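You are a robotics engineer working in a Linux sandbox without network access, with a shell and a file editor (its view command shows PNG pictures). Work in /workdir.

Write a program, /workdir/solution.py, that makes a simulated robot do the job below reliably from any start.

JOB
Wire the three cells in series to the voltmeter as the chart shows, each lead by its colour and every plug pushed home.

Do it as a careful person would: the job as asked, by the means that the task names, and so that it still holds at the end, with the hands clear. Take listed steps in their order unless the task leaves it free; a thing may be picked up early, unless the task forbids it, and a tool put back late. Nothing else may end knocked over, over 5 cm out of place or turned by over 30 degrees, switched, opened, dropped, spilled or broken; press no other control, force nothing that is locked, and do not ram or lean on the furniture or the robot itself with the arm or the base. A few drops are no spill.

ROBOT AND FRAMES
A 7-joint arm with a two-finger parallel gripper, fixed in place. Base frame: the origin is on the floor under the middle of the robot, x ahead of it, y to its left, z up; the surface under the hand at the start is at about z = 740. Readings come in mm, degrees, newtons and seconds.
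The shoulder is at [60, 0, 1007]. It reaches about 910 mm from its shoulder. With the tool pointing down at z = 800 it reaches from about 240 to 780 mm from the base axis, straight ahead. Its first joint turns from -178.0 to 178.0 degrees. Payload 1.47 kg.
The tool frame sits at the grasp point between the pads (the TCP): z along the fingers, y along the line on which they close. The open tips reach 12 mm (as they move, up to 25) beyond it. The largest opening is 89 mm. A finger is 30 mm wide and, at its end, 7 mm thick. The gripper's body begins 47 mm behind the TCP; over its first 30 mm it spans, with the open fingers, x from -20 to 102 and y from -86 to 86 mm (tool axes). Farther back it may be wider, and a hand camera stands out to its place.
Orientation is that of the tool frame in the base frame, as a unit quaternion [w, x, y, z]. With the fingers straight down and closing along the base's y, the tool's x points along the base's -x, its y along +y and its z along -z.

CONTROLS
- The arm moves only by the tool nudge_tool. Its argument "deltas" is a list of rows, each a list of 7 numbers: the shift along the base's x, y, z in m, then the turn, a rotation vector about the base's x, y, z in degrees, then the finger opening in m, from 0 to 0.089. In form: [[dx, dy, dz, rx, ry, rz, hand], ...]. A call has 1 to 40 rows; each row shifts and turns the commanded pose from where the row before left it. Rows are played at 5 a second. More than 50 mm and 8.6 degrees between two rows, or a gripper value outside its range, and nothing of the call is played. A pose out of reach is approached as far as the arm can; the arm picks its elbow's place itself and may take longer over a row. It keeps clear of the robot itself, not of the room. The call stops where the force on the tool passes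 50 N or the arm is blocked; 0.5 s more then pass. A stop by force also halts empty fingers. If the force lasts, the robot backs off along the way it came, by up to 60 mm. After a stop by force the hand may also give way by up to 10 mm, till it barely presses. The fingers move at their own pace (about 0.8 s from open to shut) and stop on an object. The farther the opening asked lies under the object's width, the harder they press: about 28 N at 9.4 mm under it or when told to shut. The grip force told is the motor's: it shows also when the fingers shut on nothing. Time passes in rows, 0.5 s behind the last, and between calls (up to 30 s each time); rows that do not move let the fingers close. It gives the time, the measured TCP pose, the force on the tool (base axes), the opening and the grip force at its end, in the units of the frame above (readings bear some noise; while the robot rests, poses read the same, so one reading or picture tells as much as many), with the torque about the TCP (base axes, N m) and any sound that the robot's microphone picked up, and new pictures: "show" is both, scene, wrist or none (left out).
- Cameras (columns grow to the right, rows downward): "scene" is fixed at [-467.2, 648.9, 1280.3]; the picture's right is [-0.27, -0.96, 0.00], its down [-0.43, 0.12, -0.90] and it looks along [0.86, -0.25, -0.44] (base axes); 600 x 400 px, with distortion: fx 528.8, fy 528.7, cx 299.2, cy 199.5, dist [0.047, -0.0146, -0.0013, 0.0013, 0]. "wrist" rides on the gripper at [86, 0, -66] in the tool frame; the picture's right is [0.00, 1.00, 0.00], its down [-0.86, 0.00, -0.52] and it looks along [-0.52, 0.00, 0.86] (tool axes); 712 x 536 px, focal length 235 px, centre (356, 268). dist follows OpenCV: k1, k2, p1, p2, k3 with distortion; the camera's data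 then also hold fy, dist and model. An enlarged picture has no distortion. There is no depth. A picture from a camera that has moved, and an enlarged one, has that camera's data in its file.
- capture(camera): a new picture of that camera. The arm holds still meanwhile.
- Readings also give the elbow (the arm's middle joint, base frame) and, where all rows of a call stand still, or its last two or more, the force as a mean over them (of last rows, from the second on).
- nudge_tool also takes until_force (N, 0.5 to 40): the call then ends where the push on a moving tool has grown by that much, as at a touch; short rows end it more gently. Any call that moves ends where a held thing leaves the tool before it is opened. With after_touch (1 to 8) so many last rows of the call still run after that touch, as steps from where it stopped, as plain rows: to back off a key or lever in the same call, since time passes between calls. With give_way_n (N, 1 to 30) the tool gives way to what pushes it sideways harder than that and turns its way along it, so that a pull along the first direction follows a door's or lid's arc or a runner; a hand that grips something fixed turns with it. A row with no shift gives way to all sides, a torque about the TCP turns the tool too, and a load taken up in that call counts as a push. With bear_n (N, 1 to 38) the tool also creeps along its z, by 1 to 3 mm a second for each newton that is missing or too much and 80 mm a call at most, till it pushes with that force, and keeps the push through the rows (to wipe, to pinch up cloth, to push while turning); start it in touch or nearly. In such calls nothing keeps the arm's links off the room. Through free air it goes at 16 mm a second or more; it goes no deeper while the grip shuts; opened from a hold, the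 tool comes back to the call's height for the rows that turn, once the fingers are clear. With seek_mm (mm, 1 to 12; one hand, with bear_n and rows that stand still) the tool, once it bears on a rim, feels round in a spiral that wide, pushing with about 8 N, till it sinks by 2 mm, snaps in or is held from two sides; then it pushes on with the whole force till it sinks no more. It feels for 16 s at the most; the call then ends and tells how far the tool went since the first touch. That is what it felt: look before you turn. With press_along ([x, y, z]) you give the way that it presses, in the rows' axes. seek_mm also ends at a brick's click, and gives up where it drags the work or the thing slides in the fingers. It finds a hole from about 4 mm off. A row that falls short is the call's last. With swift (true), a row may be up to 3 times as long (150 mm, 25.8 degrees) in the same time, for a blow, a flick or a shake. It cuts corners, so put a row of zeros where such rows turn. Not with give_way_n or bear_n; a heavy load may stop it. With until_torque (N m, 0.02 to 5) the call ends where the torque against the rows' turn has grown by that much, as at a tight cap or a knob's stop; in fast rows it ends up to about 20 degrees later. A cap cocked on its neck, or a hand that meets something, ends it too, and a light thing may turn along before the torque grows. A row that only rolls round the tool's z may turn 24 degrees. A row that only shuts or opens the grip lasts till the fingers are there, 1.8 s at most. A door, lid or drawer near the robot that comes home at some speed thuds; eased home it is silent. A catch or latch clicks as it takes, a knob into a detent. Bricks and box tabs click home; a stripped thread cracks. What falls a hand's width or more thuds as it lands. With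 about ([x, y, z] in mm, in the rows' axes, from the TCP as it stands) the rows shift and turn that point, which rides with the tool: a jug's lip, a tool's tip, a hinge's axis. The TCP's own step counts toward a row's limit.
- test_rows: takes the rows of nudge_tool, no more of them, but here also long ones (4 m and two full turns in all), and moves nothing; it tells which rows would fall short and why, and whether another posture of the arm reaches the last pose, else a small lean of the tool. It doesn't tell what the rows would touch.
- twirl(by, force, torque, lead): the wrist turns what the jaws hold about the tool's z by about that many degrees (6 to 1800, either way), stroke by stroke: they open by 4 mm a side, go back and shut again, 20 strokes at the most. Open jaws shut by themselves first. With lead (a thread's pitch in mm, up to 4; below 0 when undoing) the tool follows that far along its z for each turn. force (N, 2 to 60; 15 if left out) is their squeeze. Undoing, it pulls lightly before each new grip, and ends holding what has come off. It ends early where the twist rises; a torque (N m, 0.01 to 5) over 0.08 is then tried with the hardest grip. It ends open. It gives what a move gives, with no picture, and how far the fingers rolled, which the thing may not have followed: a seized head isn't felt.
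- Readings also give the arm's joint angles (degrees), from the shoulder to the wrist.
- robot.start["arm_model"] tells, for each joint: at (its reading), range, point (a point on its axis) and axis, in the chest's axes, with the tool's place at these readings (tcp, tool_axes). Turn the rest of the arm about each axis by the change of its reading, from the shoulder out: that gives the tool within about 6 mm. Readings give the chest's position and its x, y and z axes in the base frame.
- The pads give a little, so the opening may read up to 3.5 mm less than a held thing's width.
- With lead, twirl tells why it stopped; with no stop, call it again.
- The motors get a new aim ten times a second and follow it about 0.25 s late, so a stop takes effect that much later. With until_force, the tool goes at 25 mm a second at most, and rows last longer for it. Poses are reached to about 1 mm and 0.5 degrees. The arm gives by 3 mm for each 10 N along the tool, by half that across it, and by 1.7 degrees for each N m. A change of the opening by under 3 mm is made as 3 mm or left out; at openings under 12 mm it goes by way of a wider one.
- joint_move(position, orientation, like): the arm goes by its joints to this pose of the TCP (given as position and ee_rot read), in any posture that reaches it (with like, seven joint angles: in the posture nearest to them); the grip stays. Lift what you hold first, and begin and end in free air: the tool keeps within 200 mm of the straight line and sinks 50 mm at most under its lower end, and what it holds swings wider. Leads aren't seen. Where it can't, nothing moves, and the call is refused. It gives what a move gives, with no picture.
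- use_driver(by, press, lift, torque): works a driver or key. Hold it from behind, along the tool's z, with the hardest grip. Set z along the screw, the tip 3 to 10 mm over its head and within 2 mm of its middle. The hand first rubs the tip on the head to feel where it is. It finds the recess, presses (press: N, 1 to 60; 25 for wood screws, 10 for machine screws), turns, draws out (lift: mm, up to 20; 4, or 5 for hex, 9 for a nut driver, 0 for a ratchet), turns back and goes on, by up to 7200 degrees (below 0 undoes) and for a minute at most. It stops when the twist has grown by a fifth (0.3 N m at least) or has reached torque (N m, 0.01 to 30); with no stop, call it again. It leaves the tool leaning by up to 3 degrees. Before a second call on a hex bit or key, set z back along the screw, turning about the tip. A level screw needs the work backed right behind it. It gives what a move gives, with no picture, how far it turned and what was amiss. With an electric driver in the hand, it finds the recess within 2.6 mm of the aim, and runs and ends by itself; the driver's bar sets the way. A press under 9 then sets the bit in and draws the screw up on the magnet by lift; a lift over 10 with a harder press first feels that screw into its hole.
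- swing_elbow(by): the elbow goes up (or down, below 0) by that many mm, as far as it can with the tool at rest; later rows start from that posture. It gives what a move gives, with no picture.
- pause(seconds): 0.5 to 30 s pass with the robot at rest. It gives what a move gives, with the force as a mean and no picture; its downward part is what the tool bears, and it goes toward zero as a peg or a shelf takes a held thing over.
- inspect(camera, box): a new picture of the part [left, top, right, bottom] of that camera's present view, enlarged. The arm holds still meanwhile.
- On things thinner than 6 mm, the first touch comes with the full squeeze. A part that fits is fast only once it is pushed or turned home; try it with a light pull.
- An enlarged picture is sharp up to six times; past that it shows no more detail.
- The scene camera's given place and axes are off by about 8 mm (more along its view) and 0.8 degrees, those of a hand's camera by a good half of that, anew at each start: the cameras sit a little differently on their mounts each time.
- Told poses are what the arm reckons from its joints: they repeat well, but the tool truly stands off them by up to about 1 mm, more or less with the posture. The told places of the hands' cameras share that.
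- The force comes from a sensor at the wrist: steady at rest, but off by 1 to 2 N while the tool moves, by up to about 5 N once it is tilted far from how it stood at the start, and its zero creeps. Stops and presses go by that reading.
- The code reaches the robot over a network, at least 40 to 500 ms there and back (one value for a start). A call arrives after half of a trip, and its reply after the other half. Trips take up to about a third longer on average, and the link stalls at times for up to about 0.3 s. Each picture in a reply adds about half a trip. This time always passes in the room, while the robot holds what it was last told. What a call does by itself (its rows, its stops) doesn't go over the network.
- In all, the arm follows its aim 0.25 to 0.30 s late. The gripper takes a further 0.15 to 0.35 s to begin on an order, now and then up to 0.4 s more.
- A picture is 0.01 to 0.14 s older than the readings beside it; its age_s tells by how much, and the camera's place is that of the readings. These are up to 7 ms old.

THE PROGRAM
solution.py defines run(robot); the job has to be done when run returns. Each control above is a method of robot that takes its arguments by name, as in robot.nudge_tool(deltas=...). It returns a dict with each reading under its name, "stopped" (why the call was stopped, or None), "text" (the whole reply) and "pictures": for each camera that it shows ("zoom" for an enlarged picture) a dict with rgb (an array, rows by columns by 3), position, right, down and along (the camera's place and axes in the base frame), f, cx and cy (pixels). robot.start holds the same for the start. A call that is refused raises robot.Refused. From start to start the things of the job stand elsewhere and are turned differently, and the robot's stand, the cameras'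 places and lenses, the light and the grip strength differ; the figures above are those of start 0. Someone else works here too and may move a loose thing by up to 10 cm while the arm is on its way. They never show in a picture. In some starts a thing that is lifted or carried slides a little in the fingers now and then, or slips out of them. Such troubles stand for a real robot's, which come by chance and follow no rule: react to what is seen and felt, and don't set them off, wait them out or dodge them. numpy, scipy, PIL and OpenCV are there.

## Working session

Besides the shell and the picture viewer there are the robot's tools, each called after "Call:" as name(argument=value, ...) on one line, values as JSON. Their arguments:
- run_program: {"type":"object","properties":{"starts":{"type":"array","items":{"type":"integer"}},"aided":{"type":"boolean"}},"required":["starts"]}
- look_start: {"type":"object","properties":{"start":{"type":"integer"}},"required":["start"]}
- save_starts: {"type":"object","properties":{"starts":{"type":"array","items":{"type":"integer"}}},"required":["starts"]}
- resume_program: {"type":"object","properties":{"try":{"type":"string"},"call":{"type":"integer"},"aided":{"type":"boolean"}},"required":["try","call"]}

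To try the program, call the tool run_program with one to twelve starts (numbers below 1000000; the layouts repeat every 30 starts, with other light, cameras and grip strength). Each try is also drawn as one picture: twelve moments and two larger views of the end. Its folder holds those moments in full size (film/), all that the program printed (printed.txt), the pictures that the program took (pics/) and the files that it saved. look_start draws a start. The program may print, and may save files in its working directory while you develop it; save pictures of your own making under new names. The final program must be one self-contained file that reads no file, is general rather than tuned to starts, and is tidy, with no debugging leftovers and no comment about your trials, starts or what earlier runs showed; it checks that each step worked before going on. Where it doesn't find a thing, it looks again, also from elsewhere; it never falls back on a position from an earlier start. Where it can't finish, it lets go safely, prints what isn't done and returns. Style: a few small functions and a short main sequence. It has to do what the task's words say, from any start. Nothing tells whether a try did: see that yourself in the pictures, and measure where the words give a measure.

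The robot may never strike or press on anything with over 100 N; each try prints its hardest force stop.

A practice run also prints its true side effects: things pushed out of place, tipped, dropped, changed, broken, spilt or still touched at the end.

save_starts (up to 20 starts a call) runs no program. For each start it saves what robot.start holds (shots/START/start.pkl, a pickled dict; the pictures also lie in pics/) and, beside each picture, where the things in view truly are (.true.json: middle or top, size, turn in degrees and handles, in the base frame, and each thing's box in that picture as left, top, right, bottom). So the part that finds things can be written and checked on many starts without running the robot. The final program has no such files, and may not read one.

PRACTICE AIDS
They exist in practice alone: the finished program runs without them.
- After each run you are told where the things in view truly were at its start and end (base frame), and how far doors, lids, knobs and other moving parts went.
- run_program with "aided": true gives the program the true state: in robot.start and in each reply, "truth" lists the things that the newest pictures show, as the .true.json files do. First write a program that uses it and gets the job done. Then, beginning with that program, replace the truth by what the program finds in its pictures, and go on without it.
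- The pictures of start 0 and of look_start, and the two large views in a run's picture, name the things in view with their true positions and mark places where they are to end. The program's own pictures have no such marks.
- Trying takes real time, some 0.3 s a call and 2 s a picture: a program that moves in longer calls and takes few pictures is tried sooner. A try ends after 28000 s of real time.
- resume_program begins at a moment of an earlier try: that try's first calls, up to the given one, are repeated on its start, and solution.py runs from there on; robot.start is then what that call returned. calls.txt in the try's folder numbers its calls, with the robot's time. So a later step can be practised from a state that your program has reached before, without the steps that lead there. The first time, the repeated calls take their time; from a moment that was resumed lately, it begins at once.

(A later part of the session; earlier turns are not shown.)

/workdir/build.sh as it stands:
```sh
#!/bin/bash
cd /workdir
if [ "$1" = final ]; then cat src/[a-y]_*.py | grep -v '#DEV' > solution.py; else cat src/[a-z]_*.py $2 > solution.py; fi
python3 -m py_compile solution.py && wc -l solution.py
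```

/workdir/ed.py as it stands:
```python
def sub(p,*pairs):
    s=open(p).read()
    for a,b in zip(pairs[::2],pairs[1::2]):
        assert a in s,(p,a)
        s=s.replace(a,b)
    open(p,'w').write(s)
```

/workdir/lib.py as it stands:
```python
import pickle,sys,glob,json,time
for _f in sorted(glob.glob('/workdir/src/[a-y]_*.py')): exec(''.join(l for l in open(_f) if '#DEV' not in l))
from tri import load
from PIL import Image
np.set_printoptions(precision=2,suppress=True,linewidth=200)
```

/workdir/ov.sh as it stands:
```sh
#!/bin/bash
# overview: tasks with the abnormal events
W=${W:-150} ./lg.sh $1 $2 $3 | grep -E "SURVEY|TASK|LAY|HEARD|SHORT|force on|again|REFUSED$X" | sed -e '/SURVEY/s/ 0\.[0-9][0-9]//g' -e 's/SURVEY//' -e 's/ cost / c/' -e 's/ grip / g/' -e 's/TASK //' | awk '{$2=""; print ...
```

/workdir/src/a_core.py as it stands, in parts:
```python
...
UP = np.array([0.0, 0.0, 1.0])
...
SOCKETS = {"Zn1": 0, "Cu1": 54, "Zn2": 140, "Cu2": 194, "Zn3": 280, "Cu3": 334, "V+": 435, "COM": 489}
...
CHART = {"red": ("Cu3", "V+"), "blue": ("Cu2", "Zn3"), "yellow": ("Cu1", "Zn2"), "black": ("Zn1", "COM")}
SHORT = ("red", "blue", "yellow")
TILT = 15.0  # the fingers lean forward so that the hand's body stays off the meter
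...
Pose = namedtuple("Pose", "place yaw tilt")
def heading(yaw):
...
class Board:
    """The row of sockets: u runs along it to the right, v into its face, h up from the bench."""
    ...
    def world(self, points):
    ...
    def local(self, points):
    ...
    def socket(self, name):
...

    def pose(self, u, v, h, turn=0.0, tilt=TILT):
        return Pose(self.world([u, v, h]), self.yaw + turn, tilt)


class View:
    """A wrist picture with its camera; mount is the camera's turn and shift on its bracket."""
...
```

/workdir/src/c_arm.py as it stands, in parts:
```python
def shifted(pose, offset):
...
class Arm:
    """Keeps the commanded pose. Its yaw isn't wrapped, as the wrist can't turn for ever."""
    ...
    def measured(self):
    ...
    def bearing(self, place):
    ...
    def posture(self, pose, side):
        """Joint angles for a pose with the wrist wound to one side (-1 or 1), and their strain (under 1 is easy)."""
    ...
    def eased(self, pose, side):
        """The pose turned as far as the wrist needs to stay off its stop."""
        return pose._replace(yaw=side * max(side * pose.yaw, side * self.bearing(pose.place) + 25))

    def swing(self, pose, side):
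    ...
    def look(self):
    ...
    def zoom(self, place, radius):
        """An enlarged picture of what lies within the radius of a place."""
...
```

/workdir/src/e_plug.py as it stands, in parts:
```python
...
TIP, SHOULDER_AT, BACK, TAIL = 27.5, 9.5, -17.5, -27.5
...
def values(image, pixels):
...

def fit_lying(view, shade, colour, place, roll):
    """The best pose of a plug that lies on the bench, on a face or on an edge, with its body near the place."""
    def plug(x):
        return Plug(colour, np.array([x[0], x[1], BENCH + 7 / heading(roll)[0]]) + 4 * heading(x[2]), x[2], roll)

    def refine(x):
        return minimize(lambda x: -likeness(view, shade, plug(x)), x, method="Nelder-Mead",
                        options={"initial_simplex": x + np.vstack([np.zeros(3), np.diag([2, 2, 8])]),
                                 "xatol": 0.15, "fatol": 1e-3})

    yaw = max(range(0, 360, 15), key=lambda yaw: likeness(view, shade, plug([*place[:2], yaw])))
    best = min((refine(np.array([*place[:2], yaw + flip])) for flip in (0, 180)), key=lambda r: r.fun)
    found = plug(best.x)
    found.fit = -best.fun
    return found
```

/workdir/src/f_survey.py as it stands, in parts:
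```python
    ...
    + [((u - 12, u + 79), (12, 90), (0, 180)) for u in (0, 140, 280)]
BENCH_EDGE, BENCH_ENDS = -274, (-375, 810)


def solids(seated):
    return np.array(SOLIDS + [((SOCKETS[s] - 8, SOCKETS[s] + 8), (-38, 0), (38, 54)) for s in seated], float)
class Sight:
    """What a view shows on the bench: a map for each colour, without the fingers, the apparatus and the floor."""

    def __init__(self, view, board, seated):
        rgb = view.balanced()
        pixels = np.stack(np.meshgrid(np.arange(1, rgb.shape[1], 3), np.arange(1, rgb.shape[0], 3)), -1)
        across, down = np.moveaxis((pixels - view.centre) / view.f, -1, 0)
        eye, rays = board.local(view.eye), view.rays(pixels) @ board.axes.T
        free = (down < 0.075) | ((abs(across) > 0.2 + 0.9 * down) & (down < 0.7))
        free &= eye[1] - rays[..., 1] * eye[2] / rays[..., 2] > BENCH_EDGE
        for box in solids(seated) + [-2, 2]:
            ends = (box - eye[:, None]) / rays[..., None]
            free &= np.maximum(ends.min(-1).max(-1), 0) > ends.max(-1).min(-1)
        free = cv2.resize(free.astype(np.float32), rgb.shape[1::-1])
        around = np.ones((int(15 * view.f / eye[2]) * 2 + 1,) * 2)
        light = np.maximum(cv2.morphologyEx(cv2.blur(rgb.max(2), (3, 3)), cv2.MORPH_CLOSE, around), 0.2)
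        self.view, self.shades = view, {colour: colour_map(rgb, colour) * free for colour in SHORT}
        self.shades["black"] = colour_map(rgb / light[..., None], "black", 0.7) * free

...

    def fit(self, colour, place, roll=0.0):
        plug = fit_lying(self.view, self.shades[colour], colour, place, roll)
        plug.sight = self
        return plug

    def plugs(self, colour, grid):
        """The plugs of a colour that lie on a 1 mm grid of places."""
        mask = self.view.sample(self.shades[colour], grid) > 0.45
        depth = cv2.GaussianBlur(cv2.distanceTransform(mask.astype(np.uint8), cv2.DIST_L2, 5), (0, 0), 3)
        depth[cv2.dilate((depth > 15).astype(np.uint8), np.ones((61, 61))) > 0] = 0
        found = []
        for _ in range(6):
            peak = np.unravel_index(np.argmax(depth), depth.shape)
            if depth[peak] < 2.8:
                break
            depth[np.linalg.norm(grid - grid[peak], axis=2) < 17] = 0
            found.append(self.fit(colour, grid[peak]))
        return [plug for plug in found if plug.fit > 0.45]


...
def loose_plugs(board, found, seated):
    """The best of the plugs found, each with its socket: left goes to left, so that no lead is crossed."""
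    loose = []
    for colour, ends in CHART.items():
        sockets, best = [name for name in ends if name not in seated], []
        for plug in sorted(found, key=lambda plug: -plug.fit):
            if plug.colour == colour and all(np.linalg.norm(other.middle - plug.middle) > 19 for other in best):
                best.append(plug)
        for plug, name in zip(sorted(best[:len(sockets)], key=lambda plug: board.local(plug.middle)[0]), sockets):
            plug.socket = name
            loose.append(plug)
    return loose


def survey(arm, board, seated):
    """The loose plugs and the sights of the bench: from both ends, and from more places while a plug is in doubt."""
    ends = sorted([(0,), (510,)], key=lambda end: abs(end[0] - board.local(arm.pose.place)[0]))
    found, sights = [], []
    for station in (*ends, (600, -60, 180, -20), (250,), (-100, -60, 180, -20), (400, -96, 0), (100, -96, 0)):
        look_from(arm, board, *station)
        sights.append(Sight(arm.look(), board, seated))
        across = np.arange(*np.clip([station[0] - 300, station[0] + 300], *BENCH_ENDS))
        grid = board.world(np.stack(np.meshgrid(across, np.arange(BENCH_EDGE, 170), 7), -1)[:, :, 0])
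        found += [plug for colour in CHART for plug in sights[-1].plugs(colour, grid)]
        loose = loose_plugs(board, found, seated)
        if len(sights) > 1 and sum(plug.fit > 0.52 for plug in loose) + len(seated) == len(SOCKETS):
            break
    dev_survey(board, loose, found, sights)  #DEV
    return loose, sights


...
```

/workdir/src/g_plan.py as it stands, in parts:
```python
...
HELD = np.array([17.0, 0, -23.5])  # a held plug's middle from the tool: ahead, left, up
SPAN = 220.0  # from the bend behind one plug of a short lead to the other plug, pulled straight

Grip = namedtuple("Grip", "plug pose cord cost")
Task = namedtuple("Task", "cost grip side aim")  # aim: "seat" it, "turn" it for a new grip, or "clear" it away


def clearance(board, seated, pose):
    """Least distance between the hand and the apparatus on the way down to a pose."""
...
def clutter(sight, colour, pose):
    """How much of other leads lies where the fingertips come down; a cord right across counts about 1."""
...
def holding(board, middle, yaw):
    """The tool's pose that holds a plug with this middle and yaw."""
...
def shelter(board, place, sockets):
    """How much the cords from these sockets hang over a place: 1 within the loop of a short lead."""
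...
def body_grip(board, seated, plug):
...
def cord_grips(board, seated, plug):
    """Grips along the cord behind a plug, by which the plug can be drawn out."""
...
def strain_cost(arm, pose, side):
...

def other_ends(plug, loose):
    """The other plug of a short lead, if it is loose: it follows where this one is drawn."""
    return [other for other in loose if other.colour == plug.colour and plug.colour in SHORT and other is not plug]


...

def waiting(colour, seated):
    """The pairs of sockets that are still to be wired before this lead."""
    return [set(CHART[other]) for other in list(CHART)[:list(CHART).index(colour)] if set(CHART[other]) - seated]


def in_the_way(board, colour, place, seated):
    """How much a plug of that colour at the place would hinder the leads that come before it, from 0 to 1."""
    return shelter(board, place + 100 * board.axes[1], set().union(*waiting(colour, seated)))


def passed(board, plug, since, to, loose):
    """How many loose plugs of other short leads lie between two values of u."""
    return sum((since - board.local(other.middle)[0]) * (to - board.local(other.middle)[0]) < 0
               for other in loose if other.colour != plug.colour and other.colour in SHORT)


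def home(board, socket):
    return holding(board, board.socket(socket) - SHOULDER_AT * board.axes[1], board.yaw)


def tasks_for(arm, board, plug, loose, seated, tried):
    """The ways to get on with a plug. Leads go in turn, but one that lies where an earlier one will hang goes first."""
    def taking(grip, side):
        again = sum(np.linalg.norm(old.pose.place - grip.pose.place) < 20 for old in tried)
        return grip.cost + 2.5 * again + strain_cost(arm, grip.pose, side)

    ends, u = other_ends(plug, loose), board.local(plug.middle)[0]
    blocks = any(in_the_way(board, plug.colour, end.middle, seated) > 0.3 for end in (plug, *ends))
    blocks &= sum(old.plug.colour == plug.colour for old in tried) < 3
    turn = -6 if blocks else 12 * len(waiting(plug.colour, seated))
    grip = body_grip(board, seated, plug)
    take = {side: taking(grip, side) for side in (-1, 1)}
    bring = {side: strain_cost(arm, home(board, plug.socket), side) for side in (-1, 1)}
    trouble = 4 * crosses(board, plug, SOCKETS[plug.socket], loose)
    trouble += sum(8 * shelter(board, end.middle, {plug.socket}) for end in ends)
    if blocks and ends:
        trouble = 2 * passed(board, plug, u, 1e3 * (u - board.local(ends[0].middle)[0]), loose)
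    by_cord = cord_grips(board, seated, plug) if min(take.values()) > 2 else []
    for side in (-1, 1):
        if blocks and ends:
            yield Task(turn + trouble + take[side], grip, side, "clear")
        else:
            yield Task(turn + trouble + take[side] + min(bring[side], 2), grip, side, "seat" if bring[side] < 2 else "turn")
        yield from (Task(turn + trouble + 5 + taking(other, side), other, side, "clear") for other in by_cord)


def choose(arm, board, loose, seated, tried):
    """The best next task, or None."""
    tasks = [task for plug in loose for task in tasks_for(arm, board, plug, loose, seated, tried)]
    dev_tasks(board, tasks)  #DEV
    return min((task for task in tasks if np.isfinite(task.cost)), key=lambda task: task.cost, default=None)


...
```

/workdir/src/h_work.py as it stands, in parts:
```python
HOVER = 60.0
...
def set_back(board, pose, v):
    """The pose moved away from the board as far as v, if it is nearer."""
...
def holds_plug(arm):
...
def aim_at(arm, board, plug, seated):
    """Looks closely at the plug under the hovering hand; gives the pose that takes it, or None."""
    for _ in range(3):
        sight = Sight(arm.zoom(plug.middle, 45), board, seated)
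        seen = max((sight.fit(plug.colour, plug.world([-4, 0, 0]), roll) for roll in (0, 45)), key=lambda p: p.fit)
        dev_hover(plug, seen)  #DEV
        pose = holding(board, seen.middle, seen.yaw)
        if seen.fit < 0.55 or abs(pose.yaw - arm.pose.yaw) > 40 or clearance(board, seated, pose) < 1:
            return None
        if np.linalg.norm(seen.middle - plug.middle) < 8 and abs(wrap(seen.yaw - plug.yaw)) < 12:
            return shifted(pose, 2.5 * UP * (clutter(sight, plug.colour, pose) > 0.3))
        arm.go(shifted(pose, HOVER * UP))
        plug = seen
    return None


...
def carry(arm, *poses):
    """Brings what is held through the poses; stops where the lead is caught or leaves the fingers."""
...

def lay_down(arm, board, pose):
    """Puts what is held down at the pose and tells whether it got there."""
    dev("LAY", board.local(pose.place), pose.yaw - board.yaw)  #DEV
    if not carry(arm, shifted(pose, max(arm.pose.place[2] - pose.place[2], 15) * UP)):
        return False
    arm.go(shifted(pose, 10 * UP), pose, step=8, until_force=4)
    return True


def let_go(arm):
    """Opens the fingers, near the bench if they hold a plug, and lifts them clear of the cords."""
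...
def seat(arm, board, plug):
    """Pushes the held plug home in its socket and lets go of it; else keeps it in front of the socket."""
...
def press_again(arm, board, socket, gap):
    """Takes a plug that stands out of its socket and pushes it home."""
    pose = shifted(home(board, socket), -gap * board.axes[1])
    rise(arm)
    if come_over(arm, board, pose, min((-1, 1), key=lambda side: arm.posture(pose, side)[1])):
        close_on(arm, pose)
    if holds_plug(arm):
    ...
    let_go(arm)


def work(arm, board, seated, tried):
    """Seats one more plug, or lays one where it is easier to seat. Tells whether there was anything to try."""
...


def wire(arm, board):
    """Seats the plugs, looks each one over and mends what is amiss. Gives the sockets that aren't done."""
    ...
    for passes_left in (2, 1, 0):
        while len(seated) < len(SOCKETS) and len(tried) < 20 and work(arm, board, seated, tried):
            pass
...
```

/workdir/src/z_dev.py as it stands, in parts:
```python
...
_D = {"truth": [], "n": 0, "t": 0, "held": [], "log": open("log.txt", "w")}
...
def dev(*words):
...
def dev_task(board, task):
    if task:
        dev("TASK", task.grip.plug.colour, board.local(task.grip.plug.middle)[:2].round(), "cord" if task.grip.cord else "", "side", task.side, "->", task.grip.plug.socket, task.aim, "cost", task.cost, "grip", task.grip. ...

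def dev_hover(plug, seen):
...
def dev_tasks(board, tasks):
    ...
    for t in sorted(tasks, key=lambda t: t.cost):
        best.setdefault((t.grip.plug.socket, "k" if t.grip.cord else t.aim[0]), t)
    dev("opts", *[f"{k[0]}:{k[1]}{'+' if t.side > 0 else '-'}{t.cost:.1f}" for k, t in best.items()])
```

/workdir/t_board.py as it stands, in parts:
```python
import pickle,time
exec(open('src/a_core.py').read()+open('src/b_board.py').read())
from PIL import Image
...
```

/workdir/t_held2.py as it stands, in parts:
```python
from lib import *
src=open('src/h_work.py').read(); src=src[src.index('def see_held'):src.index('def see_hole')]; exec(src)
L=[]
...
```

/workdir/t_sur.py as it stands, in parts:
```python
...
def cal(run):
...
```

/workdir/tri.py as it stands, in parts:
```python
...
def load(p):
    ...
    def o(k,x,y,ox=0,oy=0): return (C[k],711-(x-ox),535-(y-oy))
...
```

```bash
cd /workdir && python3 - <<'EOF'
from ed import sub
sub('src/c_arm.py',
'''        """The pose turned as far as the wrist needs to stay off its stop."""
        return pose._replace(yaw=side * max(side * pose.yaw, side * self.bearing(pose.place) + 25))
''','''        """The pose turned as far as the wrist needs to stay off its stops."""
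        middle = self.bearing(pose.place) + 180 * side
        return pose._replace(yaw=np.clip(pose.yaw, middle - 155, middle + 155))

    def easier_side(self, pose):
        return min((-1, 1), key=lambda side: self.posture(pose, side)[1])
''')
sub('src/f_survey.py',
'def __init__(self, view, board, seated):','def __init__(self, view, board, seated, dark=0.7):',
'"black", 0.7) * free','"black", dark) * free',
'''    def fit(self, colour, place, roll=0.0):
        plug = fit_lying(self.view, self.shades[colour], colour, place, roll)
        plug.sight = self
        return plug

    def plugs(self, colour, grid):
''','''    def plugs(self, colour, grid, rolls=(0,)):
''',
'''            found.append(self.fit(colour, grid[peak]))
''','''            found.append(max((fit_lying(self, colour, grid[peak], roll) for roll in rolls), key=lambda plug: plug.fit))
''',
'''        across = np.arange(*np.clip([station[0] - 300, station[0] + 300], *BENCH_ENDS))
        grid = board.world(np.stack(np.meshgrid(across, np.arange(BENCH_EDGE, 170), 7), -1)[:, :, 0])
''','''        grid = board.grid(np.clip([station[0] - 300, station[0] + 300], *BENCH_ENDS), (BENCH_EDGE, 170), 7)
''',
'''        for plug, name in zip(sorted(best[:len(sockets)], key=lambda plug: board.local(plug.middle)[0]), sockets):
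''','''        best = sorted(best[:len(sockets)], key=lambda plug: board.local(plug.middle)[0])
        if len(best) == 1:
            sockets.sort(key=lambda name: np.linalg.norm(board.socket(name) - best[0].middle))
        for plug, name in zip(best, sockets):
''')
sub('src/e_plug.py',
'''def fit_lying(view, shade, colour, place, roll):
    """The best pose of a plug that lies on the bench, on a face or on an edge, with its body near the place."""
''','''def fit_lying(sight, colour, place, roll):
    """The best pose of a plug that lies on the bench, on a face or on an edge, with its body near the place."""
    view, shade = sight.view, sight.shades[colour]

''','''    found.fit = -best.fun
''','''    found.fit, found.sight = -best.fun, sight
''')
sub('src/a_core.py','''    def pose(self, u, v, h,''','''    def grid(self, u_range, v_range, h):
        return self.world(np.stack(np.meshgrid(np.arange(*u_range), np.arange(*v_range), h), -1)[:, :, 0])

    def pose(self, u, v, h,''')
s=open('src/g_plan.py').read()
s=s.replace('''SPAN = 220.0  # from the bend behind one plug of a short lead to the other plug, pulled straight
''','''HANG = 355.0  # height of the tool at which a short lead hangs free
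DANGLE = 45.0  # how far behind the tool its other plug then hangs
LANDING = ((-35, 340), (-35, 318), (-115, 285), (-180, 235), (-205, 170))  # v and h that tip that plug pin forward
''').replace('''Task = namedtuple("Task", "cost grip side aim")  # aim: "seat" it, "turn" it for a new grip, or "clear" it away
''','''Task = namedtuple("Task", "cost grip side seats")  # a plug that isn't seated is laid in a better place
''')
s=s[:s.index('def other_ends(')]+'''def waiting(colour, seated):
    """The pairs of sockets that are still to be wired before this lead."""
    return [set(CHART[other]) for other in list(CHART)[:list(CHART).index(colour)] if set(CHART[other]) - seated]


def in_the_way(board, colour, place, seated):
    """How much a plug of that colour at the place would hinder the leads that come before it, from 0 to 1."""
    return shelter(board, place + 100 * board.axes[1], set().union(*waiting(colour, seated)))


def home(board, socket):
    return holding(board, board.socket(socket) - SHOULDER_AT * board.axes[1], board.yaw)


def hangs(grip, seated):
    """Whether the grip can lift a whole lead off the bench."""
    return grip.plug.colour in SHORT and not grip.cord and seated.isdisjoint(CHART[grip.plug.colour])


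def hanging(arm, board, side, u, v, h, yaw):
    """The tool's pose at a height from which the other plug of a held short lead hangs over a place."""
    pose = arm.eased(Pose(board.world([u, v, h]), yaw, TILT), side)
    return shifted(pose, DANGLE * heading(pose.yaw))


def tasks_for(arm, board, plug, loose, seated, tried):
    """The ways to get on with a plug. Leads go in turn, but one that lies where an earlier one will hang goes first."""
    def taking(grip, side):
        again = sum(np.linalg.norm(old.pose.place - grip.pose.place) < 20 for old in tried)
        return grip.cost + 2.5 * again + strain_cost(arm, grip.pose, side)

    grip = body_grip(board, seated, plug)
    whole = hangs(grip, seated)
    ends = [end for end in loose if end is plug or (whole and end.colour == plug.colour)]
    blocks = any(in_the_way(board, plug.colour, end.middle, seated) > 0.3 for end in ends)
    blocks &= sum(old.plug.colour == plug.colour for old in tried) < 3
    rank = -6 if blocks else 12 * len(waiting(plug.colour, seated))
    take = {side: taking(grip, side) for side in (-1, 1)}
    by_cord = cord_grips(board, seated, plug) if min(take.values()) > 2 else []
    for side in (-1, 1):
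        bring = 0 if whole else min(strain_cost(arm, home(board, plug.socket), side), 2)
        yield Task(rank + take[side] + bring, grip, side, bring < 2 and not (whole and blocks))
        yield from (Task(rank + 5 + taking(other, side), other, side, False) for other in by_cord)


def choose(arm, board, loose, seated, tried):
    """The best next task, or None."""
    tasks = [task for plug in loose for task in tasks_for(arm, board, plug, loose, seated, tried)]
    dev_tasks(board, tasks)  #DEV
    return min((task for task in tasks if np.isfinite(task.cost)), key=lambda task: task.cost, default=None)


def spot_cost(board, colour, middle, yaw, scene):
    """What speaks against laying a plug there: it should be easy to take again and in no other lead's way."""
    pose = holding(board, middle, yaw)
    cost = max(20 - clearance(board, scene.seated, pose), 0) + max(clutter(sight, colour, pose) for sight in scene.sights)
    cost += 6 * shelter(board, middle, scene.seated) + 6 * in_the_way(board, colour, middle, scene.seated)
    return cost + 3 * sum(other.colour != colour and np.linalg.norm(other.middle - middle) < 50 for other in scene.loose)


def parking(arm, board, plug, scene):
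    """For a short lead that is in the way: the u for its other plug and the pose that lays the held one."""
    def park(u):
        middles = board.world([(u, -85, 7), (u + width, -90, 7)])
        pose = holding(board, middles[1], board.yaw)
        side = arm.easier_side(pose)
        cost = sum(spot_cost(board, plug.colour, middle, board.yaw, scene) for middle in middles)
        cost += sum(min(strain_cost(arm, p, side), 20) for p in (pose, hanging(arm, board, side, u, *LANDING[0], board.yaw)))
        return cost + np.linalg.norm(pose.place - arm.pose.place) / 800, u, pose

    width = 90 if plug.socket == CHART[plug.colour][1] else -90
    return min(map(park, range(-220 - width // 2, 740 - width // 2, 20)), key=lambda spot: spot[0])[1:]


def free_spot(arm, board, grip, side, scene):
    """The tool's pose that lays the held plug, or draws it by its cord, to where it is easy to take again."""
    def lay(u, v):
        middle = board.world([u, v, 7])
        if grip.cord:
            pose = grip.pose._replace(place=board.world([u, v - 50, 29]))
            away = (plug.middle - pose.place) * [1, 1, 0]
            middle = plug.middle - away * max(1 - grip.cord / np.linalg.norm(away), 0)
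            yaw = np.degrees(np.arctan2(away[1], away[0]))
        else:
            yaw = arm.bearing(middle) + 8 * side
            pose = holding(board, middle, yaw)
        cost = spot_cost(board, plug.colour, middle, yaw, scene) + min(strain_cost(arm, pose, side), 20)
        cost += 3 * (np.linalg.norm(plug.middle - middle) < 30)
        cost += np.linalg.norm(pose.place - arm.pose.place) / 400 + abs(u - SOCKETS[plug.socket]) / 600
        for name in scene.seated & set(CHART[plug.colour]) if plug.colour in SHORT else []:
            cost += max(np.linalg.norm(pose.place - board.socket(name)) + 0.7 * grip.cord - 215, 0)
            cost += 3 * ((u - SOCKETS[name]) * (SOCKETS[plug.socket] - SOCKETS[name]) < 0)
        return cost, pose

    plug = grip.plug
    return min((lay(u, v) for u in range(-160, 750, 20) for v in (-90, -140, -190)), key=lambda spot: spot[0])[1]
'''
s=s.replace('def tasks_for(arm, board, plug, loose, seated, tried):','def tasks_for(arm, board, plug, scene, tried):')
s=s.replace('''    grip = body_grip(board, seated, plug)
    whole''','''    seated = scene.seated
    grip = body_grip(board, seated, plug)
    whole''').replace('for end in loose if end is plug','for end in scene.loose if end is plug')
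s=s.replace('def choose(arm, board, loose, seated, tried):','def choose(arm, board, scene, tried):').replace('for plug in loose for task in tasks_for(arm, board, plug, loose, seated, tried)','for plug in scene.loose for task in tasks_for(arm, board, plug, scene, tried)')
open('src/g_plan.py','w').write(s)
sub('src/f_survey.py','''BENCH_EDGE, BENCH_ENDS = -274, (-375, 810)
''','''BENCH_EDGE, BENCH_ENDS = -274, (-375, 810)

Scene = namedtuple("Scene", "loose seated sights")
''','    return loose, sights\n','    return Scene(loose, seated, sights)\n')

sub('src/h_work.py',
'''        sight = Sight(arm.zoom(plug.middle, 45), board, seated)
        seen = max((sight.fit(plug.colour, plug.world([-4, 0, 0]), roll) for roll in (0, 45)), key=lambda p: p.fit)
        dev_hover(plug, seen)  #DEV
''','''        sight, (u, v, _) = Sight(arm.zoom(plug.middle, 45), board, seated, 0.5), board.local(plug.middle)
        near = sight.plugs(plug.colour, board.grid((u - 35, u + 35), (v - 35, v + 35), 7), (0, 45))
        if not near:
            return None
        seen = max(near, key=lambda other: other.fit - np.linalg.norm(other.middle - plug.middle) / 100)
        dev_hover(plug, seen)  #DEV
''',
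'''def lay_down(arm, board, pose):
    """Puts what is held down at the pose and tells whether it got there."""
    dev("LAY", board.local(pose.place), pose.yaw - board.yaw)  #DEV
    if not carry(arm, shifted(pose, max(arm.pose.place[2] - pose.place[2], 15) * UP)):
''','''def spread(arm, board, u, side):
    """Lifts the held short lead till it hangs free of all others and lands its other plug in front of u."""
    since = board.local(arm.pose.place - DANGLE * heading(arm.pose.yaw))[0]
    way = [(along, -130, HANG, yaw) for along, yaw in np.linspace([since, arm.pose.yaw], [u, board.yaw], 10)]
    way += [(u, v, h, board.yaw) for v, h in LANDING]
    dev("SPREAD", u, side)  #DEV
    return carry(arm, shifted(arm.pose, HOVER * UP), *(hanging(arm, board, side, *step) for step in way))


def lay_down(arm, board, pose):
    """Puts what is held down at the pose and tells whether it got there."""
    dev("LAY", board.local(pose.place), pose.yaw - board.yaw)  #DEV
    if not carry(arm, shifted(pose, np.clip(arm.pose.place[2] - pose.place[2], 15, HOVER) * UP)):
''',
'pose, min((-1, 1), key=lambda side: arm.posture(pose, side)[1])):','pose, arm.easier_side(pose)):')
s=open('src/h_work.py').read()
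a,b=s.index('def work('),s.index('def wire(')
s=s[:a]+'''def bring(arm, board, task, scene):
    """Seats the plug that was just taken or else lays it down again. Tells whether it is seated."""
    plug, side, spot = task.grip.plug, task.side, None
    if hangs(task.grip, scene.seated):
        u = sum(SOCKETS[name] for name in CHART[plug.colour] if name != plug.socket)
        if not task.seats:
            u, spot = parking(arm, board, plug, scene)
        side = arm.easier_side(spot or home(board, plug.socket))
        arm.pose = origin = arm.pose._replace(yaw=arm.pose.yaw + 180 * (side - task.side))
        free = spread(arm, board, u, side)
    else:
        origin, lifted = arm.pose, shifted(arm.pose, (15 if task.grip.cord else HOVER) * UP)
        free = carry(arm, lifted, set_back(board, lifted, -75))
    if free and task.seats and seat(arm, board, plug):
        return True
    if task.grip.cord or holds_plug(arm):
        if arm.reply["stopped"] or not lay_down(arm, board, spot or free_spot(arm, board, task.grip, side, scene)):
            lay_down(arm, board, origin)
    return False


def work(arm, board, seated, tried):
    """Seats one more plug, or lays one where it is easier to seat. Tells whether there was anything to try."""
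    scene = survey(arm, board, seated)
    task = choose(arm, board, scene, tried)
    dev_task(board, task)  #DEV
    if task is None:
        return False
    tried.append(task.grip)
    if take(arm, board, task, seated) and bring(arm, board, task, scene):
        seated.add(task.grip.plug.socket)
    let_go(arm)
    return True


'''+s[b:]
s=s.replace('len(tried) < 20','len(tried) < 28')
open('src/h_work.py','w').write(s)
sub('src/z_dev.py','task.grip.plug.socket, task.aim,','task.grip.plug.socket, "seat" if task.seats else "lay",','t.aim[0]','"s" if t.seats else "l"')
sub('ov.sh','SURVEY|TASK|LAY','SURVEY|TASK|SPREAD|LAY')
EOF
cat > t_plan.py <<'EOF'
from t_sur import *
import os
class R: pass
for run in sorted(glob.glob('runs/01[345]*')):
    run=os.path.basename(run); st=int(run.split('start')[1]); b,m=cal(run)
    r=R(); r.start=pickle.load(open(f'shots/{st}/start.pkl','rb')); a=Arm(r); found=[];sights=[]
    for f in sorted(glob.glob(f'runs/{run}/pics/*_wrist.png'))[6:8]:
        v=View(load(f[:-4]),m); s=Sight(v,b,set()); u=int(b.local(v.eye)[0]); sights.append(s)
        found+=[p for c in CHART for p in s.plugs(c,b.grid((u-300,u+300),(BENCH_EDGE,170),7))]
    sc=Scene(loose_plugs(b,found,set()),set(),sights); t=time.time(); task=choose(a,b,sc,[]); t1=time.time()
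    a.pose=task.grip.pose; out=''
    if hangs(task.grip,set()) and not task.seats:
        u,p=parking(a,b,task.grip.plug,sc); out=f"{u} {b.local(p.place).round()} black {[b.local(q.middle)[:2].round() for q in sc.loose if q.colour=='black']}"
    print(run,len(sc.loose),task.grip.plug.socket,task.seats,task.side,task.grip.cord,round(task.cost,1),b.local(task.grip.plug.middle).round(),'->',out,round(t1-t,1),round(time.time()-t1,1))
EOF
python3 t_plan.py | sed 's/array//g'; ./build.sh dev
```

```text
013_start0 8 Cu1 False -1 0 -4.9 [ 314. -172.    7.] -> 65 [ -25. -107.   30.] black [([-47., -32.]), ([612., -85.])] 0.1 0.9
013_start1 8 Cu1 False -1 0 -5.2 [246. -74.   7.] -> 125 [  35. -107.   30.] black [([-69., -67.]), ([589., -51.])] 0.2 0.8
013_start14 8 Cu1 False 1 0 -6.0 [247. -98.   7.] -> 145 [  55. -107.   30.] black [([-73.,  66.]), ([584.,  30.])] 0.3 0.8
013_start3 8 Zn2 False 1 0 -5.6 [502. -93.   7.] -> 555 [ 645. -107.   30.] black [([-87., -11.]), ([565.,  91.])] 0.3 0.8
013_start4 8 Cu1 False 1 0 -5.6 [ 325. -164.    7.] -> 145 [  55. -107.   30.] black [([  12., -117.]), ([659.,  10.])] 0.2 0.8
013_start8 8 Cu1 False 1 0 -5.5 [ 357. -125.    7.] -> -55 [-145. -107.   30.] black [([-12., -36.]), ([645.,  13.])] 0.1 0.9
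014_start1 8 Cu1 False -1 0 -5.2 [246. -73.   7.] -> 125 [  35. -107.   30.] black [([-69., -66.]), ([589., -50.])] 0.2 0.8
014_start14 8 Cu1 False 1 0 -6.0 [243. -97.   7.] -> 145 [  55. -107.   30.] black [([-77.,  68.]), ([581.,  32.])] 0.3 0.8
014_start2 8 Zn2 False 1 0 -5.5 [ 442. -139.    7.] -> -45 [  45. -107.   30.] black [([-62.,  20.]), ([589., -77.])] 0.2 0.8
014_start23 8 Zn2 False 1 0 -5.6 [ 360. -109.    7.] -> 35 [ 125. -107.   30.] black [([-84., -53.]), ([569.,  45.])] 0.3 0.9
014_start25 8 Cu1 False 1 0 -5.2 [ 332. -183.    7.] -> -55 [-145. -107.   30.] black [([-142.,   -1.]), ([517., -56.])] 0.2 0.8
014_start27 8 COM True 1 0 -5.9 [467. -48.   7.] ->  0.1 0.0
014_start3 8 Zn2 False 1 0 -5.7 [503. -92.   7.] -> 555 [ 645. -107.   30.] black [([-86., -10.]), ([565.,  97.])] 0.3 0.9
014_start4 8 Cu1 False 1 0 -5.4 [ 325. -163.    7.] -> 145 [  55. -107.   30.] black [([  12., -117.]), ([659.,  11.])] 0.1 0.8
014_start5 8 Zn2 False -1 0 -5.7 [492. -78.   7.] -> 515 [ 605. -107.   30.] black [([-86.,  43.]), ([557.,  37.])] 0.3 0.8
014_start6 8 Zn2 False 1 0 -5.9 [516. -54.   7.] -> 515 [ 605. -107.   30.] black [([-92., -70.]), ([557.,  30.])] 0.3 0.9
015_start1 8 Cu1 False -1 0 -5.2 [246. -72.   7.] -> 125 [  35. -107.   30.] black [([-68., -65.]), ([590., -50.])] 0.1 0.8
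015_start14 8 Cu1 False 1 0 -6.0 [242. -96.   7.] -> 145 [  55. -107.   30.] black [([-78.,  64.]), ([581.,  31.])] 0.3 0.8
015_start19 8 Zn2 False 1 0 -5.7 [368. -64.   7.] -> 535 [ 625. -107.   30.] black [([-74., -72.]), ([588., -69.])] 0.1 0.9
015_start22 8 Zn2 False 1 0 -5.5 [ 364. -109.    7.] -> 475 [ 565. -107.   30.] black [([-146.,   24.]), ([511., -33.])] 0.2 0.9
015_start27 8 COM True 1 0 -5.9 [466. -48.   7.] ->  0.1 0.0
015_start3 8 Zn2 False 1 0 -5.7 [503. -92.   7.] -> 555 [ 645. -107.   30.] black [([-87., -10.]), ([565.,  92.])] 0.3 0.9
015_start5 8 Zn2 False -1 0 -5.7 [492. -80.   7.] -> 515 [ 605. -107.   30.] black [([-86.,  41.]), ([557.,  35.])] 0.3 0.8
015_start6 8 Zn2 False 1 0 -5.9 [516. -54.   7.] -> 515 [ 605. -107.   30.] black [([-92., -71.]), ([559.,  24.])] 0.3 0.9
1083 solution.py
```

```bash
cd /workdir && python3 - <<'EOF'
from ed import sub
sub('src/g_plan.py','''    return cost + 3 * sum(other.colour != colour and np.linalg.norm(other.middle - middle) < 50 for other in scene.loose)
''','''    others = [(np.linalg.norm(other.middle - middle), other.colour) for other in scene.loose if other.colour != colour]
    return cost + sum(np.interp(distance, (40, 130 if other in SHORT else 70), (5, 0)) for distance, other in others)
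''','range(-220 - width // 2, 740 - width // 2, 20)','range(-260 - width // 2, 760 - width // 2, 20)')
EOF
python3 t_plan.py | sed 's/array//g' | grep -v "^014_start\(1\|14\|3\|4\|5\|6\|27\) "; ./build.sh dev
```

```text
013_start0 8 Cu1 False -1 0 -4.9 [ 314. -172.    7.] -> 5 [ -85. -107.   30.] black [([-47., -32.]), ([612., -85.])] 0.1 1.0
013_start1 8 Cu1 False -1 0 -5.2 [246. -74.   7.] -> 145 [  55. -107.   30.] black [([-69., -67.]), ([589., -51.])] 0.2 0.9
013_start14 8 Cu1 False 1 0 -6.0 [247. -98.   7.] -> -55 [-145. -107.   30.] black [([-73.,  66.]), ([584.,  30.])] 0.3 0.9
013_start3 8 Zn2 False 1 0 -5.6 [502. -93.   7.] -> 555 [ 645. -107.   30.] black [([-87., -11.]), ([565.,  91.])] 0.3 0.9
013_start4 8 Cu1 False 1 0 -5.6 [ 325. -164.    7.] -> -55 [-145. -107.   30.] black [([  12., -117.]), ([659.,  10.])] 0.2 0.9
013_start8 8 Cu1 False 1 0 -5.5 [ 357. -125.    7.] -> -135 [-225. -107.   30.] black [([-12., -36.]), ([645.,  13.])] 0.1 1.0
014_start2 8 Zn2 False 1 0 -5.5 [ 442. -139.    7.] -> -105 [ -15. -107.   30.] black [([-62.,  20.]), ([589., -77.])] 0.2 0.8
014_start23 8 Zn2 False 1 0 -5.6 [ 360. -109.    7.] -> 615 [ 705. -107.   30.] black [([-84., -53.]), ([569.,  45.])] 0.3 1.0
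014_start25 8 Cu1 False 1 0 -5.2 [ 332. -183.    7.] -> -55 [-145. -107.   30.] black [([-142.,   -1.]), ([517., -56.])] 0.2 0.8
015_start1 8 Cu1 False -1 0 -5.2 [246. -72.   7.] -> 145 [  55. -107.   30.] black [([-68., -65.]), ([590., -50.])] 0.1 0.9
015_start14 8 Cu1 False 1 0 -6.0 [242. -96.   7.] -> -55 [-145. -107.   30.] black [([-78.,  64.]), ([581.,  31.])] 0.3 0.8
015_start19 8 Zn2 False 1 0 -5.7 [368. -64.   7.] -> 415 [ 505. -107.   30.] black [([-74., -72.]), ([588., -69.])] 0.1 0.9
015_start22 8 Zn2 False 1 0 -5.5 [ 364. -109.    7.] -> 575 [ 665. -107.   30.] black [([-146.,   24.]), ([511., -33.])] 0.2 0.9
015_start27 8 COM True 1 0 -5.9 [466. -48.   7.] ->  0.1 0.0
015_start3 8 Zn2 False 1 0 -5.7 [503. -92.   7.] -> 555 [ 645. -107.   30.] black [([-87., -10.]), ([565.,  92.])] 0.3 1.0
015_start5 8 Zn2 False -1 0 -5.7 [492. -80.   7.] -> 515 [ 605. -107.   30.] black [([-86.,  41.]), ([557.,  35.])] 0.3 0.9
015_start6 8 Zn2 False 1 0 -5.9 [516. -54.   7.] -> 515 [ 605. -107.   30.] black [([-92., -71.]), ([559.,  24.])] 0.3 0.9
1084 solution.py
```

```bash
cd /workdir && cat > t_park.py <<'EOF'
from t_sur import *
class R: pass
for run in sys.argv[1:]:
    st=int(run.split('start')[1]); b,m=cal(run)
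    r=R(); r.start=pickle.load(open(f'shots/{st}/start.pkl','rb')); a=Arm(r); found=[];sights=[]
    for f in sorted(glob.glob(f'runs/{run}/pics/*_wrist.png'))[6:8]:
        v=View(load(f[:-4]),m); s=Sight(v,b,set()); u=int(b.local(v.eye)[0]); sights.append(s)
        found+=[p for c in CHART for p in s.plugs(c,b.grid((u-300,u+300),(BENCH_EDGE,170),7))]
    sc=Scene(loose_plugs(b,found,set()),set(),sights)
    print(run,b.origin,b.local([0,0,0]))
    U=[*range(-300,160,40),*range(480,800,40)]
    print('u    ',*(f"{u:5d}" for u in U))
    print('spot ',*(f"{spot_cost(b,'yellow',b.world([u,-85,7]),b.yaw,sc):5.1f}" for u in U))
    P=[holding(b,b.world([u,-90,7]),b.yaw) for u in U]; S=[a.easier_side(p) for p in P]
    print('lay  ',*(f"{a.posture(p,s)[1]:5.1f}" for p,s in zip(P,S)))
    print('land ',*(f"{a.posture(hanging(a,b,s,u,*LANDING[0],b.yaw),s)[1]:5.1f}" for u,s in zip(U,S)))
EOF
python3 t_park.py 015_start19 015_start1 013_start0 014_start2
```

```text
015_start19 [349.7 543.  740. ] [ 137.79 -630.99 -740.  ]
u      -300  -260  -220  -180  -140  -100   -60   -20    20    60   100   140   480   520   560   600   640   680   720   760
spot    0.0   0.0   0.0   0.0   0.4   7.8  11.4   9.1   8.4   7.9  11.7  11.3   0.0   0.1   5.3   7.1   2.6   0.0   0.0   0.0
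lay     0.2   0.2   0.2   0.2   0.2   0.2   0.2   0.2   0.2   0.2   0.2   0.3   0.2   0.2   0.2   0.2   0.2   0.2   0.2   0.2
land   44.6  27.0  10.4   0.1   0.1   0.1   0.1   0.1   0.1   0.1   0.1   0.1   0.1   0.1   2.3  18.2  35.3  53.5  72.6  92.8
015_start1 [348.5 613.  740. ] [ 187.03 -679.88 -740.  ]
u      -300  -260  -220  -180  -140  -100   -60   -20    20    60   100   140   480   520   560   600   640   680   720   760
spot    0.0   0.0   0.0   0.0   0.9   8.2  12.3  12.0   7.7   8.1   7.0   3.8   2.5   0.3   4.0   6.0   1.4   0.0   0.0   0.0
lay     0.2   0.2   0.2   0.2   0.2   0.2   0.2   0.2   0.2   0.2   0.1   0.2   0.2   0.2   0.2   0.2   0.2   0.2   0.2   0.2
land   92.4  74.0  56.7  40.5  25.5  11.7   0.1   0.1   0.1   0.1   0.1   0.1   0.1   0.1  12.1  25.9  41.0  57.2  74.5  92.9
013_start0 [241.8 649.  740. ] [ 286.83 -630.39 -740.  ]
u      -300  -260  -220  -180  -140  -100   -60   -20    20    60   100   140   480   520   560   600   640   680   720   760
spot    0.0   0.0   0.0   0.0   0.0   0.0   3.5   1.7   1.8   3.9   8.1   8.2   1.6   0.0   3.0   8.4   6.1   0.3   0.0   0.0
lay    24.3   0.2   0.2   0.2   0.2   0.2   0.2   0.2   0.2   0.2   0.2   0.2   0.2   0.2   0.2   0.2   0.2   0.2   0.2   0.2
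land  119.0  97.7  77.4  58.0  39.5  22.2   5.9   0.1   0.1   0.1   0.1   0.1   0.1   0.1   0.1   0.1   0.1   0.1   6.4  22.6
014_start2 [384.6 577.1 740. ] [ 137.3  -679.79 -740.  ]
u      -300  -260  -220  -180  -140  -100   -60   -20    20    60   100   140   480   520   560   600   640   680   720   760
spot    0.0   0.0   0.0   0.0   0.0   0.4   0.5   0.5   2.7   6.9  13.1  16.1   0.0   0.1   5.6   7.3   3.1   0.0   0.0   0.0
lay     0.2   0.2   0.2   0.2   0.2   0.2   0.2   0.2   0.1   0.1   0.2   0.4   0.2   0.2   0.2   0.2   0.2   0.2   0.1  16.2
land   69.7  52.6  36.7  22.0   8.5   0.1   0.1   0.1   0.1   0.1   0.1   0.1   2.4  15.3  29.4  44.7  61.2  78.8  97.5 117.1
```

```bash
cd /workdir && cat > t_reach.py <<'EOF'
from lib import *
class R: pass
B=pickle.load(open('boards.pkl','rb'))
def hg(a,b,side,u,v,h,tilt):
    p=a.eased(Pose(b.world([u,v,h+(tilt-15)*0.6]),b.yaw,tilt),side); return shifted(p,(60-tilt)*heading(p.yaw))
for s in (0,1,2,4,5,6,8,11,12,13,19,20,21,24,26,29):
    b=B[s]; b=Board(*b) if not isinstance(b,Board) else b
    r=R(); r.start=pickle.load(open(f'shots/{s}/start.pkl','rb')); a=Arm(r); o=[]
    for tilt,v in ((15,-35),(30,-35),(30,-75),(40,-75)):
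        ok=[u for u in range(-340,820,20) if min(a.posture(hg(a,b,sd,u,v,335,tilt),sd)[1] for sd in (-1,1))<1]
        o.append(f"{min(ok)}..{max(ok)}{'' if len(ok)==(max(ok)-min(ok))//20+1 else '*'}")
    print(s,b.local([0,0,0])[:2].round(),o)
print([b.local([0,0,0])[:2].round().tolist() for b in [Board(*B[s]) if not isinstance(B[s],Board) else B[s] for s in range(30)]])
EOF
python3 t_reach.py
```

```text
0 [ 306. -628.] ['-40..720', '-140..800', '-180..800', '-240..800']
1 [ 197. -684.] ['-40..520', '-180..660', '-240..720', '-300..780']
2 [ 131. -681.] ['-120..460', '-260..600', '-300..660', '-340..720']
4 [ 186. -679.] ['-60..520', '-200..660', '-260..720', '-320..780']
5 [ 251. -670.] ['-20..600', '-160..740', '-200..780', '-260..800']
6 [ 139. -631.] ['-200..560', '-320..680', '-340..720', '-340..780']
8 [ 134. -586.] ['-260..600', '-340..720', '-340..760', '-340..800']
11 [ 135. -688.] ['-100..460', '-240..600', '-300..660', '-340..720']
12 [ 130. -624.] ['-220..560', '-320..680', '-340..720', '-340..780']
13 [ 203. -579.] ['-200..680', '-300..800', '-340..800', '-340..800']
19 [ 130. -636.] ['-200..540', '-320..660', '-340..700', '-340..760']
20 [ 238. -680.] ['-20..580', '-160..720', '-200..760', '-280..800']
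21 [ 285. -678.] ['40..620', '-100..760', '-160..800', '-220..800']
24 [ 192. -634.] ['-140..600', '-260..720', '-300..760', '-340..800']
26 [ 241. -580.] ['-160..720', '-260..800', '-300..800', '-340..800']
29 [ 239. -575.] ['-160..720', '-260..800', '-300..800', '-340..800']
[[306.0, -628.0], [197.0, -684.0], [131.0, -681.0], [169.0, -632.0], [186.0, -679.0], [251.0, -670.0], [139.0, -631.0], [238.0, -679.0], [134.0, -586.0], [243.0, -580.0], [222.0, -573.0], [135.0, -688.0], [130.0, -624.0], [203.0, -579.0], [195.0, -685.0], [119.0, -675.0], [198.0, -688.0], [250.0, -630.0], [283.0, -633.0], [130.0, -636.0], [238.0, -680.0], [285.0, -678.0], [133.0, -582.0], [180.0, -588.0], [192.0, -634.0], [204.0, -681.0], [241.0, -580.0], [240.0, -585.0], [149.0, -631.0], [239.0, -575.0]]
```

```bash
cd /workdir && python3 - <<'EOF'
from ed import sub
sub('src/g_plan.py','''DANGLE = 45.0  # how far behind the tool its other plug then hangs
LANDING = ((-35, 340), (-35, 318), (-115, 285), (-180, 235), (-205, 170))  # v and h that tip that plug pin forward
''','''# The way (v, h, tilt) that sets its hanging plug down and tips it over with the pin toward the board.
LANDING = ((-30, 355, 35), (-35, 332, 35), (-115, 292, 25), (-180, 235, 15), (-205, 170, 5))
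''','''def hanging(arm, board, side, u, v, h, yaw):
    """The tool's pose at a height from which the other plug of a held short lead hangs over a place."""
    pose = arm.eased(Pose(board.world([u, v, h]), yaw, TILT), side)
    return shifted(pose, DANGLE * heading(pose.yaw))
''','''def dangle(pose):
    """From the tool to the line in which a held lead hangs."""
    return (pose.tilt - 60) * heading(pose.yaw)


def hanging(arm, board, side, u, v, h, tilt, turn=0.0):
    """The tool's pose at a height from which a held lead hangs over a place."""
    pose = arm.eased(board.pose(u, v, h, turn, tilt), side)
    return shifted(pose, -dangle(pose))
''','hanging(arm, board, side, u, *LANDING[0], board.yaw)','hanging(arm, board, side, u, *LANDING[0])')
sub('src/h_work.py','''    since = board.local(arm.pose.place - DANGLE * heading(arm.pose.yaw))[0]
    way = [(along, -130, HANG, yaw) for along, yaw in np.linspace([since, arm.pose.yaw], [u, board.yaw], 10)]
    way += [(u, v, h, board.yaw) for v, h in LANDING]
    dev("SPREAD", u, side)  #DEV
''','''    since = board.local(arm.pose.place + dangle(arm.pose))[0], arm.pose.yaw - board.yaw
    way = [(along, -130, HANG, TILT, turn) for along, turn in np.linspace(since, (u, 0), 10)]
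    way += [(u, *step) for step in LANDING]
    dev("SPREAD", u, side)  #DEV
    if "truth" in arm.reply: return dev_spread(arm, board, [shifted(arm.pose, HOVER * UP), *(hanging(arm, board, side, *step) for step in way)])  #DEV
''')
open('src/z_dev.py','a').write('''

def dev_spread(arm, board, poses):
    if not carry(arm, *poses[:-4]):
        return False
    arm.look()
    dev("HANG", board.local(arm.measured()[0]).round(), [(t["name"][:3], board.local(t["centre"]).round()) for t in _D["truth"] if "plug" in t["name"] and t["centre"][2] > 765 and board.local(t["centre"])[1] < -15], np.round(arm.reply["joint angles"]).astype(int))
    return carry(arm, *poses[-4:])
''')
sub('ov.sh','SURVEY|TASK|SPREAD','SURVEY|TASK|HANG|SPREAD')
EOF
python3 t_plan.py | sed 's/array//g' | grep -v "^014_start\(1\|14\|3\|4\|5\|6\|27\) "; ./build.sh dev
```

```text
013_start0 8 Cu1 False -1 0 -4.9 [ 314. -172.    7.] -> 785 [ 695. -107.   30.] black [([-47., -32.]), ([612., -85.])] 0.1 1.0
013_start1 8 Cu1 False -1 0 -5.2 [246. -74.   7.] -> -175 [-265. -107.   30.] black [([-69., -67.]), ([589., -51.])] 0.2 0.9
013_start14 8 Cu1 False 1 0 -6.0 [247. -98.   7.] -> 665 [ 575. -107.   30.] black [([-73.,  66.]), ([584.,  30.])] 0.3 0.9
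013_start3 8 Zn2 False 1 0 -5.6 [502. -93.   7.] -> 555 [ 645. -107.   30.] black [([-87., -11.]), ([565.,  91.])] 0.3 1.0
013_start4 8 Cu1 False 1 0 -5.6 [ 325. -164.    7.] -> 565 [ 475. -107.   30.] black [([  12., -117.]), ([659.,  10.])] 0.2 0.9
013_start8 8 Cu1 False 1 0 -5.5 [ 357. -125.    7.] -> -135 [-225. -107.   30.] black [([-12., -36.]), ([645.,  13.])] 0.1 1.0
014_start2 8 Zn2 False 1 0 -5.5 [ 442. -139.    7.] -> -125 [ -35. -107.   30.] black [([-62.,  20.]), ([589., -77.])] 0.2 0.9
014_start23 8 Zn2 False 1 0 -5.6 [ 360. -109.    7.] -> 615 [ 705. -107.   30.] black [([-84., -53.]), ([569.,  45.])] 0.3 1.1
014_start25 8 Cu1 False 1 0 -5.2 [ 332. -183.    7.] -> 665 [ 575. -107.   30.] black [([-142.,   -1.]), ([517., -56.])] 0.2 0.9
015_start1 8 Cu1 False -1 0 -5.2 [246. -72.   7.] -> -175 [-265. -107.   30.] black [([-68., -65.]), ([590., -50.])] 0.1 1.0
015_start14 8 Cu1 False 1 0 -6.0 [242. -96.   7.] -> 645 [ 555. -107.   30.] black [([-78.,  64.]), ([581.,  31.])] 0.3 0.9
015_start19 8 Zn2 False 1 0 -5.7 [368. -64.   7.] -> 675 [ 765. -107.   30.] black [([-74., -72.]), ([588., -69.])] 0.1 1.0
015_start22 8 Zn2 False 1 0 -5.5 [ 364. -109.    7.] -> 575 [ 665. -107.   30.] black [([-146.,   24.]), ([511., -33.])] 0.2 1.0
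015_start27 8 COM True 1 0 -5.9 [466. -48.   7.] ->  0.1 0.0
015_start3 8 Zn2 False 1 0 -5.7 [503. -92.   7.] -> 555 [ 645. -107.   30.] black [([-87., -10.]), ([565.,  92.])] 0.3 1.0
015_start5 8 Zn2 False -1 0 -5.7 [492. -80.   7.] -> 515 [ 605. -107.   30.] black [([-86.,  41.]), ([557.,  35.])] 0.3 0.9
015_start6 8 Zn2 False 1 0 -5.9 [516. -54.   7.] -> 515 [ 605. -107.   30.] black [([-92., -71.]), ([559.,  24.])] 0.3 1.0
1098 solution.py
```

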